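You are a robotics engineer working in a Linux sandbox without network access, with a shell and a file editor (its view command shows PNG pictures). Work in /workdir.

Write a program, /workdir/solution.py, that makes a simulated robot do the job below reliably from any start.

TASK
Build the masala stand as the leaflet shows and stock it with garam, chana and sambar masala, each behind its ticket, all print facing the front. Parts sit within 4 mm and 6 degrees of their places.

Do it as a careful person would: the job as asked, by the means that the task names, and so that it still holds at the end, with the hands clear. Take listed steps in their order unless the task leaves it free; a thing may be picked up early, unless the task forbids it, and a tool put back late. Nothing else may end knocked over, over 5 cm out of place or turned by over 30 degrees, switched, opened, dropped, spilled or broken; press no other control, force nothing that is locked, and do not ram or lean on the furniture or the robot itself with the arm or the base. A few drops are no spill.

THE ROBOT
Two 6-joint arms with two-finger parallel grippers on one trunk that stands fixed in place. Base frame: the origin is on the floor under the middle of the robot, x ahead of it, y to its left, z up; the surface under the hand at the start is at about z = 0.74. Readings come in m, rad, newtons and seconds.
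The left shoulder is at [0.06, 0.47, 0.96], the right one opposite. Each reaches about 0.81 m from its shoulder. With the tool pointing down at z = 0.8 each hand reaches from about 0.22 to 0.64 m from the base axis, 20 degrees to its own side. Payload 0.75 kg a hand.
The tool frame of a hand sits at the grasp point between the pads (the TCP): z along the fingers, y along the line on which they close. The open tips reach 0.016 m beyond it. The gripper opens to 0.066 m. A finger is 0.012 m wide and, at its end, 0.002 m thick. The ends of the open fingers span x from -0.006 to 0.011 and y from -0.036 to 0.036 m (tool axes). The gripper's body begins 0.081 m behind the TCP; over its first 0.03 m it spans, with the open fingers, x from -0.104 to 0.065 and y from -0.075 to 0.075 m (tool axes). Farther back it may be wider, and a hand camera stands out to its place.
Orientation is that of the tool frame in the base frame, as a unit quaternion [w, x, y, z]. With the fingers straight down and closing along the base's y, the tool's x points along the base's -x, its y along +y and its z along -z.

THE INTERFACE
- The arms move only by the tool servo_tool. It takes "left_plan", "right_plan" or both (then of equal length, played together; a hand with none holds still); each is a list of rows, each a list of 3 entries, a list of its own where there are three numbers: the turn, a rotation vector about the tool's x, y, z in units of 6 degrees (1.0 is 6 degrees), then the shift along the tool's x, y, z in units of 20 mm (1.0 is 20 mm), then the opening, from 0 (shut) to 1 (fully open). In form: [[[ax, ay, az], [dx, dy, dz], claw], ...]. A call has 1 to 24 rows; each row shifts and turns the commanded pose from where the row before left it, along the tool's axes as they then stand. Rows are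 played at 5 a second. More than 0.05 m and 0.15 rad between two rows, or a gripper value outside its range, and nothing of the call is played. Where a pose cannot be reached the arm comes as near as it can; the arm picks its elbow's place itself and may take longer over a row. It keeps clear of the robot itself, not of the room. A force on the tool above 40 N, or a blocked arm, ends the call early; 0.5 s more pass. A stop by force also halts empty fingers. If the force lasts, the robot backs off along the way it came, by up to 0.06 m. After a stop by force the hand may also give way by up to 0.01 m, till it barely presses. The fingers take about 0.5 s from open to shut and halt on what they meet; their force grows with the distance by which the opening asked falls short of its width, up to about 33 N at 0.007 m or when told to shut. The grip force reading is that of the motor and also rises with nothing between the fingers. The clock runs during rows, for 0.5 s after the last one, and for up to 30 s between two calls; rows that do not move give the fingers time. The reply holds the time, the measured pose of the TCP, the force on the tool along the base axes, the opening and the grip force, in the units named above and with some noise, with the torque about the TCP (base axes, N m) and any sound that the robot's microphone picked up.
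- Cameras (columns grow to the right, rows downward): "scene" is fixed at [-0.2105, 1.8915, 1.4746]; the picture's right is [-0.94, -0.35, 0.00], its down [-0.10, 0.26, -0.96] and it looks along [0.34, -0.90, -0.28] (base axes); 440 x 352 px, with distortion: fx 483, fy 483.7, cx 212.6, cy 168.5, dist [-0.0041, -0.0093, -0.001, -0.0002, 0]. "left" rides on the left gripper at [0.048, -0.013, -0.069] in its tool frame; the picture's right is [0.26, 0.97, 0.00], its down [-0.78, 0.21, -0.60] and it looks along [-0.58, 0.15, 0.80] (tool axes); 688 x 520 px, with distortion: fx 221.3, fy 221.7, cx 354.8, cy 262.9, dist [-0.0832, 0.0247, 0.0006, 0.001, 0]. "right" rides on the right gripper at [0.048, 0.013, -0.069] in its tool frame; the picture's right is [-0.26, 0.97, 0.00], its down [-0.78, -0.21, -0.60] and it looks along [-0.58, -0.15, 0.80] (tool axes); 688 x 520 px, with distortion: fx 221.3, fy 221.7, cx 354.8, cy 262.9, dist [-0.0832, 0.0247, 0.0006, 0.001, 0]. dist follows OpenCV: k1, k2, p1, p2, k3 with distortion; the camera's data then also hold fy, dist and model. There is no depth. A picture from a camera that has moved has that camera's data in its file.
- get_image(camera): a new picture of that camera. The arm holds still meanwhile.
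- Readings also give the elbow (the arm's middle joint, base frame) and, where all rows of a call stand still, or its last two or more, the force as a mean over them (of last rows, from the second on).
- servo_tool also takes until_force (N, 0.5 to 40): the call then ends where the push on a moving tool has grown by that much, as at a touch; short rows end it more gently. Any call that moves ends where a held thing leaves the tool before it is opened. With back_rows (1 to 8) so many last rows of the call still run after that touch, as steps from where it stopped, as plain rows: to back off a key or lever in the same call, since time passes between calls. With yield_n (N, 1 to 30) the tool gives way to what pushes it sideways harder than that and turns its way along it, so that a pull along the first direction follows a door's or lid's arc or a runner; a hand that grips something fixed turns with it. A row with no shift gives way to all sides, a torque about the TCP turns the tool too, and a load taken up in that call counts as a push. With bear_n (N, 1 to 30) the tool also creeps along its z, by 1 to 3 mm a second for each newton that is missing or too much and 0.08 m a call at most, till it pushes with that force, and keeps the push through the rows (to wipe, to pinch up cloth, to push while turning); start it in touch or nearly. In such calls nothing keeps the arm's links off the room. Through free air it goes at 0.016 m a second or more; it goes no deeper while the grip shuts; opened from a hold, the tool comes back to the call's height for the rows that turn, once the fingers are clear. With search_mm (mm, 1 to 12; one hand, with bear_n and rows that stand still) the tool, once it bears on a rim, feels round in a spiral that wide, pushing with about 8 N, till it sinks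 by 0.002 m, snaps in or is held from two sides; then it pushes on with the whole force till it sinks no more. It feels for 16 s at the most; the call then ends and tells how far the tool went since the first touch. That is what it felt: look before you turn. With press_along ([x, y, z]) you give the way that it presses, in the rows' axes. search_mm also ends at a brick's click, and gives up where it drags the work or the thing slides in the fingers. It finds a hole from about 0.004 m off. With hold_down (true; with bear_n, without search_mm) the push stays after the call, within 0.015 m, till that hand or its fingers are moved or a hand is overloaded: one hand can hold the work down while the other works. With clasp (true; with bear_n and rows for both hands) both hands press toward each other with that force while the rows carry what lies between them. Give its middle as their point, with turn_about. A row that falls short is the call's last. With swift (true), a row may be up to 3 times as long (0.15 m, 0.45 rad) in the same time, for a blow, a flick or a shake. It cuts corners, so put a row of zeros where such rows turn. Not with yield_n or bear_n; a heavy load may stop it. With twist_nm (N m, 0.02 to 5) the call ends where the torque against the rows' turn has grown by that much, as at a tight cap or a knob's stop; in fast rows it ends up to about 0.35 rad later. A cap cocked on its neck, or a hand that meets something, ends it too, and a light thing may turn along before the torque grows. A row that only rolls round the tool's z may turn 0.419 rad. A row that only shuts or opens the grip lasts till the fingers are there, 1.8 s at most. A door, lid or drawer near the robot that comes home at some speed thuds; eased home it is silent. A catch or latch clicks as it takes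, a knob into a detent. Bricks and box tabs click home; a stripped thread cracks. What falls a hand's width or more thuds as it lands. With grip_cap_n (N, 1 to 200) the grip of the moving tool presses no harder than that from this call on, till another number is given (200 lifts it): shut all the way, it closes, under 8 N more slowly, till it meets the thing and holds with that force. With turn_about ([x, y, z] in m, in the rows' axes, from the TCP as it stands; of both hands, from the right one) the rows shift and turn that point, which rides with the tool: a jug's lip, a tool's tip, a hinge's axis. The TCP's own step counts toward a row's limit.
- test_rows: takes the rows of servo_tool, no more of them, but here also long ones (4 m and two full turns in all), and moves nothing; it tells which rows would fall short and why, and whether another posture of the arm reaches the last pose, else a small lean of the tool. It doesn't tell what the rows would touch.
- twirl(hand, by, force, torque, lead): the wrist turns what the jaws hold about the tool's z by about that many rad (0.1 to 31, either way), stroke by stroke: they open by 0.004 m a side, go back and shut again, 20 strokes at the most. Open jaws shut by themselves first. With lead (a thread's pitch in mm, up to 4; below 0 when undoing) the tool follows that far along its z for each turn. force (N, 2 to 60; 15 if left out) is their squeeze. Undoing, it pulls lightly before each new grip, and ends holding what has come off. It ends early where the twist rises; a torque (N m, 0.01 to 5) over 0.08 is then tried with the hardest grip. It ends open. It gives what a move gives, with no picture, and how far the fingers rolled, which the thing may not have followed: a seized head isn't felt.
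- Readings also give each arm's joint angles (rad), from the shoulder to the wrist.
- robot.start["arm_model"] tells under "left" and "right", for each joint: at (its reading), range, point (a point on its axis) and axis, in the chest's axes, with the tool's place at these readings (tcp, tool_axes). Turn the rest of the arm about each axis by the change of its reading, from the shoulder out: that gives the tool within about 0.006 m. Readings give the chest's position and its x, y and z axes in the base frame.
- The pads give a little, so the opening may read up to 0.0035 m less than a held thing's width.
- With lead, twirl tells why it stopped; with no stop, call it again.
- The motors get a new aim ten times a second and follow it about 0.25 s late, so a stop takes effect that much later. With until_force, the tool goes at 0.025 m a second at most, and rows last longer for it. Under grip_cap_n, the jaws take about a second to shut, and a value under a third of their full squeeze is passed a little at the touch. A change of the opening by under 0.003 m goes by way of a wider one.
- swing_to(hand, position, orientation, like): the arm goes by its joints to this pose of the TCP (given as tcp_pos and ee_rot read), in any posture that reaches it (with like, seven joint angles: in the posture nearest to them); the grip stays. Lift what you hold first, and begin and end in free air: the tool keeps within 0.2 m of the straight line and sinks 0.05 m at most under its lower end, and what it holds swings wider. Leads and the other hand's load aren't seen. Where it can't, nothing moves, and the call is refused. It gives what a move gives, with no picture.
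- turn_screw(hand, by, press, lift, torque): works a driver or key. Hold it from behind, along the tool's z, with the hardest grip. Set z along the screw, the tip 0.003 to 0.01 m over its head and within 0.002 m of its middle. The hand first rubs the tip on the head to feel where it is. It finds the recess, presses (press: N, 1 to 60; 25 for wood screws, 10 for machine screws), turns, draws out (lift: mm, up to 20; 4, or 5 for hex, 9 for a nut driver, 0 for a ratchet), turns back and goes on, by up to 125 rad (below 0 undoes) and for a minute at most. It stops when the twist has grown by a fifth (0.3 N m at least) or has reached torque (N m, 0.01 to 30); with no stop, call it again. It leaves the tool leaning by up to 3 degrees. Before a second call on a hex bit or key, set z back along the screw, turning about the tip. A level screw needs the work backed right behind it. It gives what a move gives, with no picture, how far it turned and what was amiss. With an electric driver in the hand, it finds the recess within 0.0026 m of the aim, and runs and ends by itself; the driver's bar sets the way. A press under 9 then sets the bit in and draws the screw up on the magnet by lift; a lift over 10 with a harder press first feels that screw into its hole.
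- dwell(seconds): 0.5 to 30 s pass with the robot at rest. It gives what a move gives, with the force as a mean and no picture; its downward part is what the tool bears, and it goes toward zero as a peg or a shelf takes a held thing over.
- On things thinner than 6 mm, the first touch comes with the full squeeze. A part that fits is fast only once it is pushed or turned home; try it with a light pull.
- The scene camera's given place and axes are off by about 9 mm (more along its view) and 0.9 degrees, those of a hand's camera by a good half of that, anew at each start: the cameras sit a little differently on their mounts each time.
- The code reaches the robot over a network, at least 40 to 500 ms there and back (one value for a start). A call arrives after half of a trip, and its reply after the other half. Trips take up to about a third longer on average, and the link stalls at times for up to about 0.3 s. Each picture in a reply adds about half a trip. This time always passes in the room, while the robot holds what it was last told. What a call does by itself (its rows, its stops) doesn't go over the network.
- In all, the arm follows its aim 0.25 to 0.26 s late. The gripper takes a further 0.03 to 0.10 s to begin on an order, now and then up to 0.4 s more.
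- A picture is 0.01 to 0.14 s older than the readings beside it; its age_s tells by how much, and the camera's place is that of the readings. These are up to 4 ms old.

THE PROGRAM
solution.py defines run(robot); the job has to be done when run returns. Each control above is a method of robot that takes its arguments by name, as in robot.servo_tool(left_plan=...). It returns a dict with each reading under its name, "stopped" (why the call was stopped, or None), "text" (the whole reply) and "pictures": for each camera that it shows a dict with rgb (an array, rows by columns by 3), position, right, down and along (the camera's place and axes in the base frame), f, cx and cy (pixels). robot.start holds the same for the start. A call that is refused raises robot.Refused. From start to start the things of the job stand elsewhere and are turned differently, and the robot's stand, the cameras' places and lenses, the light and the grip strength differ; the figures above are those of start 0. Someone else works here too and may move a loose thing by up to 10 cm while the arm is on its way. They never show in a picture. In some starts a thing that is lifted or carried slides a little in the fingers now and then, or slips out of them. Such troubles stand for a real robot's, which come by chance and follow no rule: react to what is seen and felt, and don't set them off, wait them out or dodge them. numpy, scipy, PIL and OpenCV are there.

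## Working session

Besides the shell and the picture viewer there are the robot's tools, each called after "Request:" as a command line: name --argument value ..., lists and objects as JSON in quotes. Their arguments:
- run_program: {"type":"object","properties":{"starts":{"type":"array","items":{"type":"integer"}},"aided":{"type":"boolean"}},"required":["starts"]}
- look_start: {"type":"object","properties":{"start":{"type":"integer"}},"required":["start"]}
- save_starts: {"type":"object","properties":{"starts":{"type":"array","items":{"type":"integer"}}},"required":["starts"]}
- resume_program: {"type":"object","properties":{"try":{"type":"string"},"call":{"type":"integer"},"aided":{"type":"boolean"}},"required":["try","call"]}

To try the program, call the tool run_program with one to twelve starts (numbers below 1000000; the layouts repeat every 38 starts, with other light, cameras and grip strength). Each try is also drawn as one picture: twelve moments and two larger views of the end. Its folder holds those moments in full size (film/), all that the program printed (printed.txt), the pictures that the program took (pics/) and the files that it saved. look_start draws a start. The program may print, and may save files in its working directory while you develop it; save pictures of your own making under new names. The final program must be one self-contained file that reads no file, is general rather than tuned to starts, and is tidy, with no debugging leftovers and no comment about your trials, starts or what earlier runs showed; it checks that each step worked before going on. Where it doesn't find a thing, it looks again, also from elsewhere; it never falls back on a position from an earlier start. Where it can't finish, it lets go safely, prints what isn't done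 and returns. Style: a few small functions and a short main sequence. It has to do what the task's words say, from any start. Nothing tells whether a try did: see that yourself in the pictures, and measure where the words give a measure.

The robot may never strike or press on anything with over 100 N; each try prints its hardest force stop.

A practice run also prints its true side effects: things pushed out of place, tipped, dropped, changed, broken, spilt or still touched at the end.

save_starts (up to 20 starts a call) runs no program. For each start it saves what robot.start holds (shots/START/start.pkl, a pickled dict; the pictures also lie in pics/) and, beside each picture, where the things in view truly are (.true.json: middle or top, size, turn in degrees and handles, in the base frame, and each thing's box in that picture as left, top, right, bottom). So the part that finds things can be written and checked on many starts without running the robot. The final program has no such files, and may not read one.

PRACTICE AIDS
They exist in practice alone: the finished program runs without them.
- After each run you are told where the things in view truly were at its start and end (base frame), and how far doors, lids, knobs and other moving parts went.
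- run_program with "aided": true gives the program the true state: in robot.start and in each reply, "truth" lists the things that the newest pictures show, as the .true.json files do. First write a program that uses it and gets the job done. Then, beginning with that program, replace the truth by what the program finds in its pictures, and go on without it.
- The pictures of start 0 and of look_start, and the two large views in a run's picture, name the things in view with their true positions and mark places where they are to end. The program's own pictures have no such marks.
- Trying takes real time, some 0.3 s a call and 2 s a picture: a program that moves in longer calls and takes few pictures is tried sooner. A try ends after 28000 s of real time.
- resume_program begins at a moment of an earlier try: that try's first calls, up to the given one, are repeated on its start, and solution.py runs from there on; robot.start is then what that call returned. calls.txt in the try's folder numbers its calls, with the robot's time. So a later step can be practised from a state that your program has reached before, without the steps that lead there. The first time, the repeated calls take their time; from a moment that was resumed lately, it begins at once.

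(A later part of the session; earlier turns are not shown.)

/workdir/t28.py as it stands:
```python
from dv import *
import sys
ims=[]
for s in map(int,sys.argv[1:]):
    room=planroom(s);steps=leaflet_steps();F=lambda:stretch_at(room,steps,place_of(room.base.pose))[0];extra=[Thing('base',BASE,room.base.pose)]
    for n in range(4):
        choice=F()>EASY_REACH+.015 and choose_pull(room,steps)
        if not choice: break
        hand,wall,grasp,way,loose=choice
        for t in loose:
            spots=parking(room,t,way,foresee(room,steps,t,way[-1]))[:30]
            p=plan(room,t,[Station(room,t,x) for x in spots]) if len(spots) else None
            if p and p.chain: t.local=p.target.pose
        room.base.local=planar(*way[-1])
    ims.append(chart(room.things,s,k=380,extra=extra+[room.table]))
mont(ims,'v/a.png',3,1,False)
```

```bash
cd /workdir && OMP_NUM_THREADS=1 timeout 500 python t28.py 1 2 3 5 11 13 17 20 23 27 30 36 && cat t29.py
```

```text
from dv import *
import sys,collections
for s in range(38):
    room=planroom(s);out=[]
    for t in room.named(*LANES):
        g=min(Obstacles([o]).gap([(t.shape,t.pose)],.05) for o in room.named('other'))
        if g<.028: out.append(f'gap{g*1e3:.0f}')
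    room.things=[t for t in room.things if t.name in('other','leaflet',*RACKED,*LANES)];all_=room.things
    for t in room.named(*LANES):
        room.things=[o for o in all_ if o is t or o.name not in LANES]
        G,own=grasps_on(BOX);res=None;why=collections.Counter();first=None
        for a in (0,10,20,28,35,40,45,50):
            for sg in (1,-1):
                st=Station(room,t,t.pose,askew=a*sg)
                for h in room.hands:
                    for k in np.flatnonzero(np.isfinite(st.strain(h,G))):
                        first=a if first is None else first
                        if st.opening(G[k]): res=res or f'{a}{h.name[0]}({(G[k]@PAD)[0,3]*1e3:.0f},{(G[k]@PAD)[2,3]*1e3:.0f},t{np.degrees(np.arccos(-G[k][2,2])):.0f})';break
                        tool=t.pose@G[k]@st.offset
                        for o in room.fixtures+room.things:
                            if Obstacles([o]).gap([(open_hand(BOX,.028 if a else .012),tool),(open_hand(BOX,.028 if a else .012),tool@BACK_OFF)],.01)<.003: why[o.name]+=1
            if res: break
        if not res or not res.startswith('0'): out.append(f'{t.pose[:2,3]*1e3} first {first} -> {res} {dict(why)}')
    print(s,*out,flush=True)
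```

View /workdir/runs/028_start7/film.png

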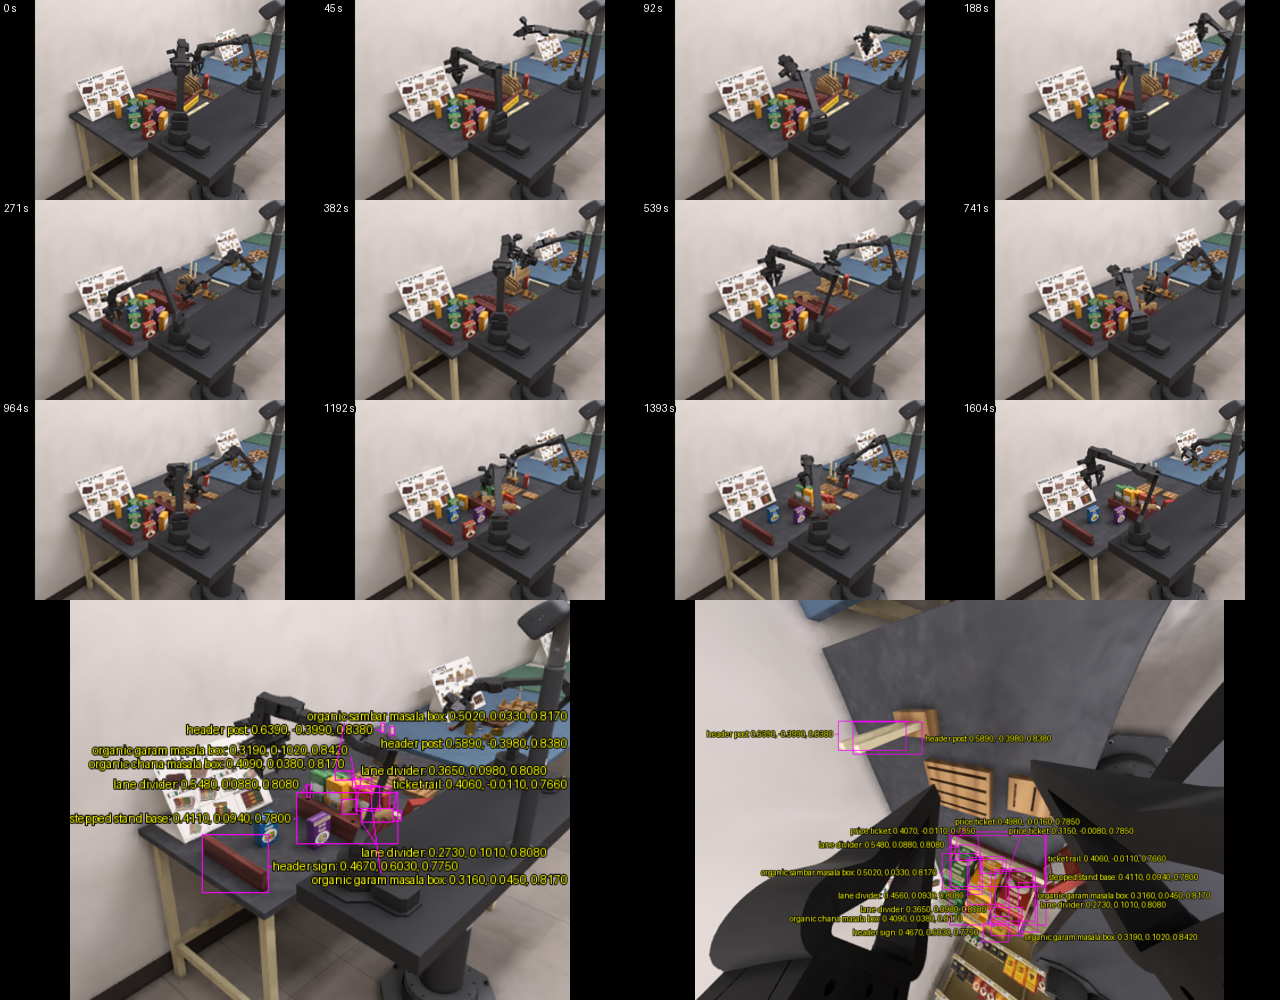

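View /workdir/v/a.png

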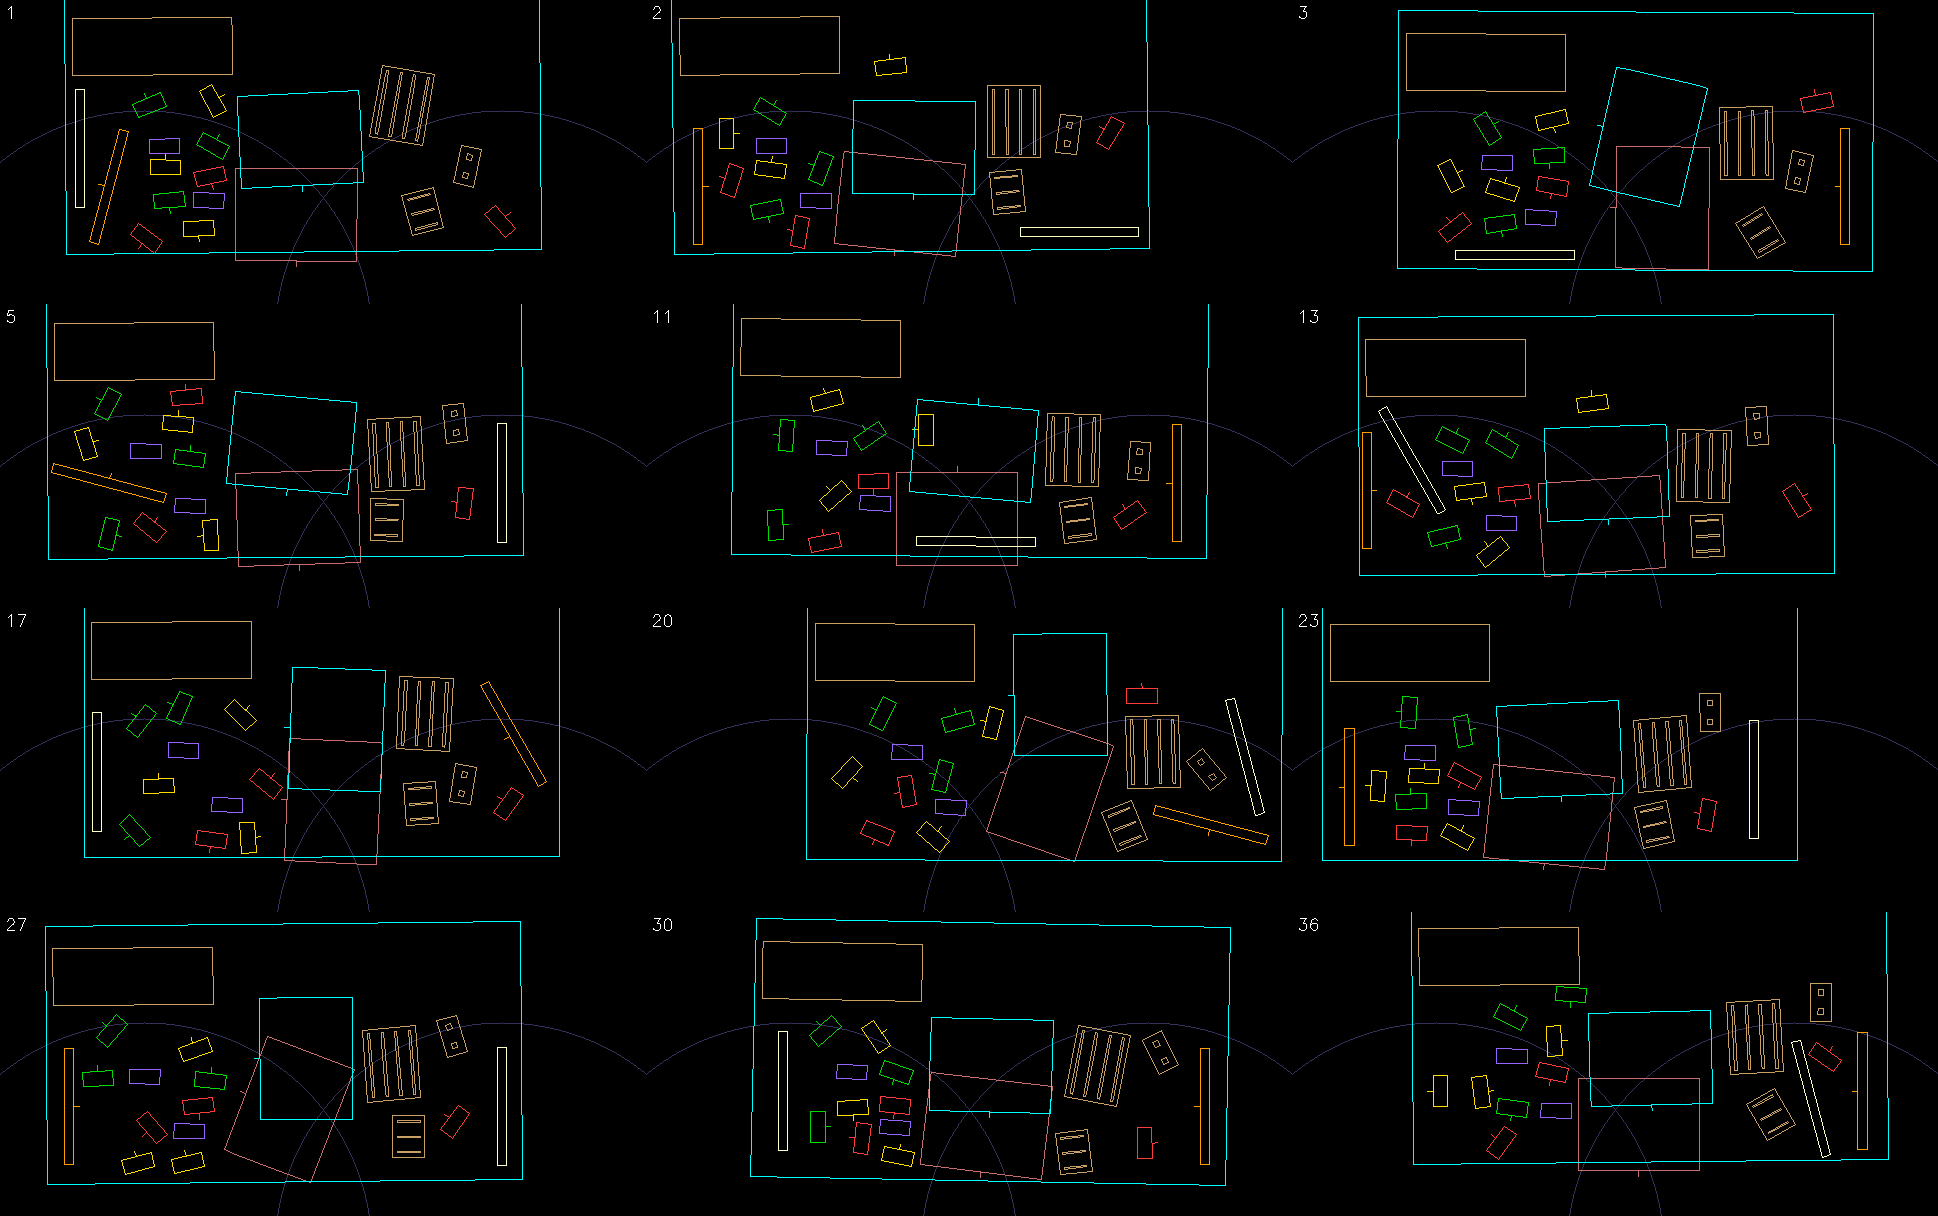

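```bash
cd /workdir && grep -vE "^ *[0-9]+ o[0-9]+ " runs/028_start7/printed.txt | cut -c1-170 | head -150
```

```text
 65 surveyed
 65 stretch 0.677
 65 pull right (-112, -24.5, 55, 13, 0) to [ 0.4  0.1 -0.1] 0.554 ['sign', 'rail']
 65 plan sign l (0,54,0,camdn)
 71 place sign 0.81 0.7 -0.1 -0.0 | 0.0 -0.0 -0.1 
 74 place sign 0.88 1.2 -0.1 0.0 | -0.0 0.0 0.1 
 74 at grasp 2.5 -0.1 3.1 | -0.1 0.2 0.3 
 76 plan sign l (-1,51,0,camup)
 82 down 1.5 -1.3 0.0 | -0.2 -0.2 0.0 l:w23.5 F-1,-1,13
 85 set 2.6 -1.1 -0.0 | -0.0 -0.0 -0.3 
 85 plan rail r (0,16,0,camdn)
 89 place rail 0.94 -0.5 0.0 0.0 | 0.0 -0.0 0.0 
 92 place rail 0.90 0.0 0.2 0.0 | -0.0 -0.0 0.0 
 92 at grasp 1.9 -0.8 3.1 | 0.1 0.3 -0.5 
 94 plan rail r (-1,13,0,camup)
100 down -1.9 1.6 -0.8 | 0.4 0.5 -0.0 r:w23.1 F-6,1,11
103 set 0.6 0.7 -0.0 | -0.0 0.0 0.7 
107 place base 0.90 -0.2 0.2 0.0 | -0.0 0.0 0.1 
109 place base 0.84 -0.3 -0.3 0.0 | -0.0 0.0 -0.1 
113 pulled 19.2 -13.9 0.0 | -0.0 0.0 1.8 r:w12.9 F14,1,3
115 pulled 17.9 -15.2 -0.0 | -0.0 -0.0 -2.9 r:w12.8 F8,-10,1
117 pulled 20.6 -17.4 -0.0 | -0.0 0.0 -5.3 r:w13.1 F7,-15,4
119 pulled 29.5 -17.1 -0.0 | 0.0 -0.0 -6.5 r:w13.1 F9,-15,6
121 pulled 33.9 -14.9 0.0 | -0.0 -0.0 -7.9 r:w13.2 F10,-14,3
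123 pulled 43.1 -16.5 -0.0 | -0.0 -0.0 -8.1 r:w13.0 F13,-16,5
125 pulled 40.0 -15.2 -0.0 | -0.0 -0.0 -8.5 r:w13.0 F12,-15,2
129 place base 0.86 -1.6 0.4 0.0 | -0.0 -0.0 0.1 
129 stretch 0.623
129 pull left (22, 103, 80, 38, 0) to [ 0.4  0.1 -0.1] 0.554 []
136 place base 0.92 1.2 0.6 -0.0 | -0.0 0.0 -0.0 
138 place base 0.91 -1.4 -0.2 0.0 | 0.0 0.0 -0.3 
142 pulled 5.1 -0.5 0.0 | 0.0 0.0 -0.6 l:w38.0 F13,-10,-3
144 pulled 4.4 2.0 -0.0 | -0.0 0.0 0.3 l:w38.0 F16,-8,-2
146 pulled 4.5 2.4 -0.0 | 0.0 -0.0 0.9 l:w38.0 F17,-8,-2
148 pulled 6.6 1.8 -0.0 | 0.0 0.0 1.4 l:w38.0 F17,-6,-3
150 pulled 4.2 1.2 -0.0 | 0.0 0.0 2.0 l:w38.0 F17,-6,-3
152 pulled 4.7 -0.1 0.0 | 0.0 0.0 2.1 l:w38.0 F17,-4,-2
154 pulled 4.1 0.1 0.0 | 0.0 0.0 2.1 l:w38.0 F16,-4,-2
158 place base 0.89 1.2 0.2 0.0 | 0.0 -0.0 0.3 
158 stretch 0.556
158 ==== divider [138.   2.] t=468
158 plan divider rl (35,86,52,camup) (62,97,35,camdn)
162 place divider 0.92 -0.1 0.5 -0.0 | 0.4 -0.1 0.2 
165 place divider 0.88 0.2 -1.0 -0.0 | -0.2 0.2 -0.2 
165 at grasp 0.6 1.2 -0.2 | 0.3 0.1 -0.0 
167 plan divider rl (35,87,52,camup) (62,97,35,camdn)
176 meet 4.7 -0.1 -2.3 | -0.4 0.2 -0.3 r:w4.6 F1,-1,2
178 meet 0.2 1.6 0.2 | -0.2 -0.2 -0.4 r:w4.6 F1,-1,2
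180 meet 1.2 1.4 1.9 | 0.1 0.2 0.3 r:w4.6 F1,-1,2
183 plan divider l (61,96,35,camdn)
187 own 2.05
187 witness 2.36
191 place base 0.85 -0.5 -0.6 0.0 | -0.0 -0.0 -0.0 l:w5.1 F-8,4,0
191 above -0.8 1.2 90.4 | 0.1 0.1 -0.2 l:w5.1 F-8,4,0
194 slid divider 0.77 0.4 0.1 0.4 | 0.0 0.4 -0.0
194 hover -2.0 -0.4 74.8 | 0.0 0.1 0.1 l:w5.1 F3,-0,2  TRUE divider(138,-1) foot 85 top 198 yaw 0 tilt 0
195 down -3.4 -0.1 67.0 | 0.1 0.3 -0.1 l:w5.1 F2,0,2
196 down -3.6 0.7 58.4 | 0.3 0.1 -0.1 l:w5.2 F1,0,1
197 down -0.7 1.4 49.2 | 0.3 -0.0 -0.3 l:w5.1 F-1,-0,0
198 down -1.2 1.5 41.6 | 0.2 0.2 -0.2 l:w5.2 F2,-0,2
199 down -1.1 1.7 34.2 | 0.1 0.2 -0.3 l:w5.2 F2,-0,2
200 down -1.2 1.8 25.4 | 0.4 0.1 -0.3 l:w5.2 F1,-1,1
201 down -1.1 1.1 17.1 | 0.3 0.2 -0.2 l:w5.2 F1,-1,1
202 down -1.5 1.5 9.7 | 0.2 0.3 -0.3 l:w5.2 F2,0,1
203 down -1.2 1.7 2.3 | 0.3 0.3 -0.3 l:w5.2 F-1,0,3
204 down -1.6 0.6 2.1 | 0.2 0.4 -0.1 l:w5.2 F-0,2,5
206 stuck -0.6 0.4 -0.1 | 0.1 0.0 -0.3 l:w5.2 F-0,2,5  TRUE divider(138,1) foot 12 top 124 yaw 0 tilt 0
210 left 0.89 -0.5 0.8 -0.0 | -0.0 0.0 -0.2   TRUE divider(137,1) foot 12 top 124 yaw 0 tilt 0
210 ==== divider [46.  2.] t=607
210 plan divider r (35,86,52,camup)
214 place divider 0.91 -0.2 0.7 -0.0 | 0.2 0.2 0.6 
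217 place divider 0.80 -0.1 0.6 -0.0 | 0.1 0.4 0.0 
217 at grasp 1.3 -0.3 1.2 | 0.2 0.5 -0.2 
219 plan divider r (35,86,52,camup)
225 own 0.98
225 witness 2.30
229 place base 0.91 0.3 1.0 0.0 | 0.0 0.0 -0.1 r:w5.0 F8,6,-0
229 above -3.4 -1.3 96.6 | -0.9 0.4 0.2 r:w5.0 F8,6,-0
232 hover -2.3 -1.7 74.2 | -0.0 -0.1 0.4 r:w5.0 F2,1,0  TRUE divider(137,1) foot 12 top 124 yaw 0 tilt 0; divider(47,-1) foot 85 top 199 yaw 0 tilt 1
233 down -1.9 0.2 64.8 | 0.3 -0.1 0.2 r:w5.0 F1,1,1
234 down -2.1 0.3 54.1 | 0.2 -0.1 -0.1 r:w5.1 F2,2,2
235 down 1.5 -0.2 44.8 | 0.3 -0.1 -0.2 r:w5.1 F-9,-11,1
236 down 1.5 -0.1 39.2 | 0.1 -0.2 0.0 r:w5.1 F0,-2,3
237 down 0.9 0.9 30.3 | 0.0 -0.0 0.1 r:w5.1 F1,1,1
238 down 0.6 1.2 19.4 | 0.1 0.2 0.1 r:w5.1 F-1,-2,1
239 down 0.4 1.4 9.1 | 0.2 0.2 0.2 r:w5.1 F-1,-2,1
240 down 0.5 1.3 0.3 | 0.2 0.2 0.3 r:w5.1 F-2,-1,3
244 left 0.63 -0.2 -0.1 -0.0 | 0.0 0.0 0.3   TRUE divider(137,1) foot 12 top 124 yaw 0 tilt 0; divider(46,1) foot 12 top 124 yaw 0 tilt 0
244 ==== divider [-46.   2.] t=700
244 plan divider r (35,86,40,camdn)
248 place divider 0.70 0.1 -1.2 0.0 | -0.8 0.1 -0.5 
251 place divider 0.74 -0.1 0.8 0.0 | 0.4 -0.0 -0.4 
251 at grasp -0.5 -1.0 0.9 | -0.1 -0.1 -0.8 
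253 plan divider r (35,86,40,camdn)
258 own 0.60
258 witness 2.31
262 place base 0.92 -0.3 -0.2 0.0 | 0.0 0.0 0.0 r:w5.0 F-5,-7,-2
262 above -1.9 -5.0 93.5 | -0.5 0.7 0.3 r:w5.0 F-5,-7,-2
265 hover -5.1 -2.2 70.3 | -0.7 0.1 0.3 r:w5.0 F4,6,-1  TRUE divider(137,1) foot 12 top 124 yaw 0 tilt 0; divider(46,1) foot 12 top 124 yaw 0 tilt 0; divider(-44,-2) foot
266 down -1.8 -0.9 69.0 | -0.5 -0.3 -0.1 r:w5.1 F-3,-6,4
268 stuck -2.5 -2.2 69.2 | -0.7 0.0 -0.2 r:w5.1 F-3,-6,4  TRUE divider(137,1) foot 12 top 124 yaw 0 tilt 0; divider(46,1) foot 12 top 124 yaw 0 tilt 0; divider(-44,-0) fo
269 sweep -1.4 1.6 64.2 | -0.1 -0.2 0.0 r:w5.0 F2,2,1
270 down -1.4 1.3 59.0 | -0.1 -0.3 0.1 r:w5.0 F0,2,2
271 down -0.4 1.1 53.3 | 0.1 -0.1 0.2 r:w5.1 F-5,-8,0
272 down 0.6 1.2 47.7 | 0.3 -0.2 0.1 r:w5.1 F-4,-9,1
273 down 0.6 1.3 42.9 | 0.1 -0.0 -0.4 r:w5.1 F1,-1,2
274 down 0.6 1.5 37.1 | 0.2 0.1 -0.3 r:w5.1 F-0,1,2
275 down 0.0 1.6 31.4 | 0.1 0.2 -0.3 r:w5.1 F-0,-1,2
276 down 0.9 1.6 26.7 | 0.1 0.0 -0.2 r:w5.1 F-0,-3,3
277 down 0.3 1.6 19.0 | 0.1 0.2 -0.2 r:w5.1 F-1,0,0
278 down 0.4 1.9 10.9 | 0.3 0.3 -0.1 r:w5.1 F-2,-2,1
279 down 0.9 1.8 9.2 | 0.4 -0.0 -0.1 r:w5.1 F-1,-4,6
281 stuck -1.7 0.4 11.1 | 0.2 1.2 -0.2 r:w5.1 F-1,-4,6  TRUE divider(137,1) foot 12 top 124 yaw 0 tilt 0; divider(46,1) foot 12 top 124 yaw 0 tilt 0; divider(-45,3) foot 
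282 sweep -0.1 1.9 5.4 | 0.2 0.1 -0.4 r:w5.1 F-2,-3,1
283 down 0.6 1.8 2.5 | 0.2 -0.1 -0.3 r:w5.1 F-1,-3,4
285 stuck -2.4 0.4 1.9 | 0.0 1.5 -0.2 r:w5.1 F-1,-3,4  TRUE divider(137,1) foot 12 top 124 yaw 0 tilt 0; divider(46,1) foot 12 top 124 yaw 0 tilt 0; divider(-46,3) foot 1
289 left 0.75 -0.1 -0.5 -0.0 | 0.0 0.0 0.2   TRUE divider(137,1) foot 12 top 124 yaw 0 tilt 0; divider(46,1) foot 12 top 124 yaw 0 tilt 0; divider(-46,3) foot 12 top 124 
289 ==== divider [-138.    2.] t=822
289 plan divider r (35,86,28,camdn)
293 place divider 0.88 -0.1 -1.2 0.0 | -0.3 -0.2 0.0 
296 place divider 0.85 0.2 0.8 -0.0 | 0.1 0.3 0.0 
296 at grasp -1.2 1.0 -0.7 | -0.2 -0.4 -0.2 
298 plan divider r (35,87,28,camdn)
303 own 0.78
303 witness 2.38
307 place base 0.90 0.2 1.2 0.0 | 0.0 -0.0 -0.1 r:w5.2 F-3,-8,-3
307 above -4.6 -1.6 92.1 | -0.7 -0.0 0.3 r:w5.2 F-3,-8,-3
310 hover -5.0 -0.7 74.2 | -0.6 0.8 0.2 r:w5.2 F-2,-2,-1  TRUE divider(137,1) foot 12 top 124 yaw 0 tilt 0; divider(46,1) foot 12 top 124 yaw 0 tilt 0; divider(-46,3) foo
311 down -1.3 -2.3 69.1 | -0.2 -0.2 0.2 r:w5.3 F-0,0,7
312 down 2.1 -2.6 68.0 | -0.0 -1.1 0.1 r:w5.3 F2,4,11
314 stuck -2.2 -3.4 69.9 | 0.6 1.6 0.5 r:w5.3 F2,4,11  TRUE divider(137,1) foot 12 top 124 yaw 0 tilt 0; divider(46,1) foot 12 top 124 yaw 0 tilt 0; divider(-46,3) foot 1
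315 sweep -0.4 -2.2 68.6 | -0.2 -0.4 0.1 r:w5.3 F-2,-8,2
317 stuck -0.7 -3.9 68.4 | -0.5 -0.5 0.3 r:w5.3 F-2,-8,2  TRUE divider(137,1) foot 12 top 124 yaw 0 tilt 0; divider(46,1) foot 12 top 124 yaw 0 tilt 0; divider(-46,3) foo
318 sweep -0.2 -2.7 68.2 | -0.3 -0.5 -0.1 r:w5.3 F-3,-8,2
320 stuck -0.7 -3.9 68.4 | -0.3 -0.3 0.0 r:w5.3 F-3,-8,2  TRUE divider(137,1) foot 12 top 124 yaw 0 tilt 0; divider(46,1) foot 12 top 124 yaw 0 tilt 0; divider(-46,3) foo
321 sweep -0.3 -4.6 68.0 | -0.4 -0.8 -0.2 r:w5.3 F-3,-9,3
323 stuck -2.3 -6.6 69.0 | -0.9 0.2 0.0 r:w5.3 F-3,-9,3  TRUE divider(137,1) foot 12 top 124 yaw 0 tilt 0; divider(46,1) foot 12 top 124 yaw 0 tilt 0; divider(-46,3) foot
324 sweep 0.5 -3.7 68.5 | -0.3 -0.9 -0.2 r:w5.3 F-3,-8,3
326 stuck -1.3 -4.9 68.4 | -0.2 -0.1 0.1 r:w5.3 F-3,-8,3  TRUE divider(137,1) foot 12 top 124 yaw 0 tilt 0; divider(46,1) foot 12 top 124 yaw 0 tilt 0; divider(-46,3) foo
327 TROUBLE the divider does not go in || 
327 plan divider r (37,87,33,camdn)
331 own 0.76
331 witness 2.36
335 place base 0.89 -0.1 -0.7 0.0 | 0.0 -0.0 0.0 r:w5.2 F-1,-1,-3
335 above 1.5 -5.4 99.4 | -0.3 -0.4 0.3 r:w5.2 F-1,-1,-3
338 hover -3.2 -1.4 74.9 | -0.3 -0.2 0.1 r:w5.2 F4,9,1  TRUE divider(137,1) foot 12 top 124 yaw 0 tilt 0; divider(46,1) foot 12 top 124 yaw 0 tilt 0; divider(-46,3) foot 
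339 down -1.7 0.4 70.6 | -0.2 -0.4 0.0 r:w5.2 F1,2,2
340 down -2.4 1.3 65.5 | -0.1 -0.4 -0.0 r:w5.2 F0,1,1
341 down -1.9 0.9 61.1 | -0.1 -0.3 -0.0 r:w5.2 F1,2,2
342 down -1.3 0.9 56.9 | -0.2 -0.4 0.1 r:w5.3 F0,0,2
```

```bash
cd /workdir && cat fake.py; cp -r src src_028; grep -E "pull |pulled|stretch" runs/028_start{3,8,19}/printed.txt | cut -c1-130
```

```text
from dv import *
class Fake:
    class Refused(Exception): pass
    def __init__(s,start=0):
        s.start=pickle.load(open(f'/workdir/shots/{start}/start.pkl','rb'));s.T={};s.w={'left':.066,'right':.066};s.rows=0
        for h in s.w:
            T=shift(*s.start[h+'_tcp_pos']);T[:3,:3]=Rotation.from_quat(np.roll(s.start[h+'_ee_rot'],-1)).as_matrix();s.T[h]=T
    def servo_tool(s,**k):
        for h in s.w:
            for a,d,g in k.get(h+'_plan',[]):
                assert np.linalg.norm(a)*6*DEG<=.15 and np.linalg.norm(d)*.02<=.05 and 0<=g<=1
                s.T[h]=s.T[h]@from_vector(np.r_[np.array(d)*.02,np.array(a)*6*DEG]);s.w[h]=g*.066;s.rows+=1
        r={'stopped':None}
        for h in s.w: r.update({h+'_tcp_pos':s.T[h][:3,3],h+'_ee_rot':np.roll(Rotation.from_matrix(s.T[h][:3,:3]).as_quat(),1),h+'_grip_width':s.w[h],h+'_wrist_force':[0,0,0]})
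        return r
if __name__=='__main__':
    r=Fake();room=Room(r)
    for h in room.hands[::-1]: room.travel(h,room.stance(h,*WALL_VIEW))
    for h in room.hands:
        for st in SURVEY:
            q=room.stance(h,*st);t=time.time();n=r.rows;room.travel(h,q);print(h.name,h.within_limits(q),q.round(2).tolist(),r.rows-n,round(time.time()-t,2))
    Hand.look=lambda s:print(s.name,s.pose[:3,3].round(2).tolist(),s.q.round(2).tolist(),r.rows)
    for p in ((.55,0,.78),(.72,-.24,.78)):
      for h in room.hands: base_views(room,h,np.array(p))
runs/028_start3/printed.txt: 66 stretch 0.688
runs/028_start3/printed.txt: 66 pull right (150.7, 2, 55, 18.6, 90) to [ 0.4 -0.1  3.1] 0.548 ['sign', 'rail']
runs/028_start3/printed.txt:112 pulled -14.1 -0.7 0.0 | 0.0 -0.0 1.8 r:w18.4 F14,4,-2
runs/028_start3/printed.txt:114 pulled -9.9 0.1 0.0 | 0.0 -0.0 2.2 r:w19.0 F18,2,-3
runs/028_start3/printed.txt:116 pulled -2.1 -4.5 0.0 | -0.0 -0.0 1.6 r:w18.9 F14,-2,0
runs/028_start3/printed.txt:118 pulled -1.1 -7.9 0.0 | 0.0 -0.0 1.8 r:w18.9 F16,1,-2
runs/028_start3/printed.txt:120 pulled 1.1 -9.7 -0.0 | 0.0 0.0 2.5 r:w18.9 F16,3,-2
runs/028_start3/printed.txt:122 pulled 3.1 -9.8 -0.0 | 0.0 0.0 2.6 r:w19.0 F16,4,-3
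runs/028_start3/printed.txt:124 pulled 4.5 -10.9 0.0 | -0.0 -0.0 3.0 r:w18.9 F13,7,-5
runs/028_start3/printed.txt:128 stretch 0.548
runs/028_start8/printed.txt: 69 stretch 0.792
runs/028_start8/printed.txt: 69 pull left (-70, 33.5, 80, 13, 0) to [ 0.4  0.1 -0.1] 0.558 ['sign', 'rail']
runs/028_start8/printed.txt:119 pulled 21.6 0.0 0.0 | -0.0 0.0 -1.4 l:w12.8 F13,-8,-4
runs/028_start8/printed.txt:121 pulled 5.2 1.9 0.0 | -0.0 -0.0 -2.8 l:w13.2 F12,-4,0
runs/028_start8/printed.txt:123 pulled 3.8 1.0 0.0 | -0.0 0.0 -3.6 l:w13.0 F16,-6,-2
runs/028_start8/printed.txt:125 pulled 31.0 -4.4 0.0 | -0.0 0.0 -4.6 l:w0.0 F-3,3,1
runs/028_start8/printed.txt:129 stretch 0.655
runs/028_start8/printed.txt:129 pull left (22, 103, 80, 38, 0) to [ 0.4  0.  -0. ] 0.558 []
runs/028_start8/printed.txt:139 pulled 5.7 9.0 0.0 | 0.0 0.0 -1.7 l:w37.7 F8,-1,10
runs/028_start8/printed.txt:141 pulled 8.4 10.0 0.0 | 0.0 0.0 -0.3 l:w37.7 F15,1,-1
runs/028_start8/printed.txt:143 pulled 10.8 6.8 0.0 | 0.0 0.0 2.3 l:w37.7 F15,2,-1
runs/028_start8/printed.txt:145 pulled 9.2 1.0 0.0 | 0.0 0.0 4.2 l:w38.3 F14,4,-2
runs/028_start8/printed.txt:147 pulled 12.6 -0.0 0.0 | 0.0 -0.0 4.8 l:w38.3 F16,2,-1
runs/028_start8/printed.txt:149 pulled 12.4 -2.7 0.0 | 0.0 0.0 5.6 l:w38.8 F12,6,1
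runs/028_start8/printed.txt:151 pulled 11.0 -3.8 0.0 | 0.0 0.0 5.9 l:w38.8 F14,3,-0
runs/028_start8/printed.txt:155 stretch 0.568
runs/028_start19/printed.txt: 68 stretch 0.663
runs/028_start19/printed.txt: 68 pull left (22, -83, 30, 14, 0) to [ 0.4  0.1 -1.6] 0.551 ['sign', 'rail']
runs/028_start19/printed.txt:115 pulled -4.8 16.5 -0.0 | -0.0 0.0 -0.6 l:w14.3 F16,-5,-4
runs/028_start19/printed.txt:117 pulled -7.4 10.4 -0.0 | 0.0 0.0 -0.2 l:w14.3 F14,2,-1
runs/028_start19/printed.txt:119 pulled -6.1 3.7 -0.0 | -0.0 -0.0 1.0 l:w14.3 F16,0,-6
runs/028_start19/printed.txt:121 pulled -3.3 -0.9 0.0 | -0.0 -0.0 2.0 l:w14.2 F16,2,-4
runs/028_start19/printed.txt:123 pulled -1.0 1.8 -0.0 | 0.0 -0.0 2.2 l:w14.3 F14,7,4
runs/028_start19/printed.txt:125 pulled -1.4 -0.9 0.0 | 0.0 -0.0 1.9 l:w14.3 F18,2,-1
runs/028_start19/printed.txt:127 pulled -1.4 -3.5 -0.0 | 0.0 -0.0 1.9 l:w14.2 F14,5,5
runs/028_start19/printed.txt:131 stretch 0.548
```

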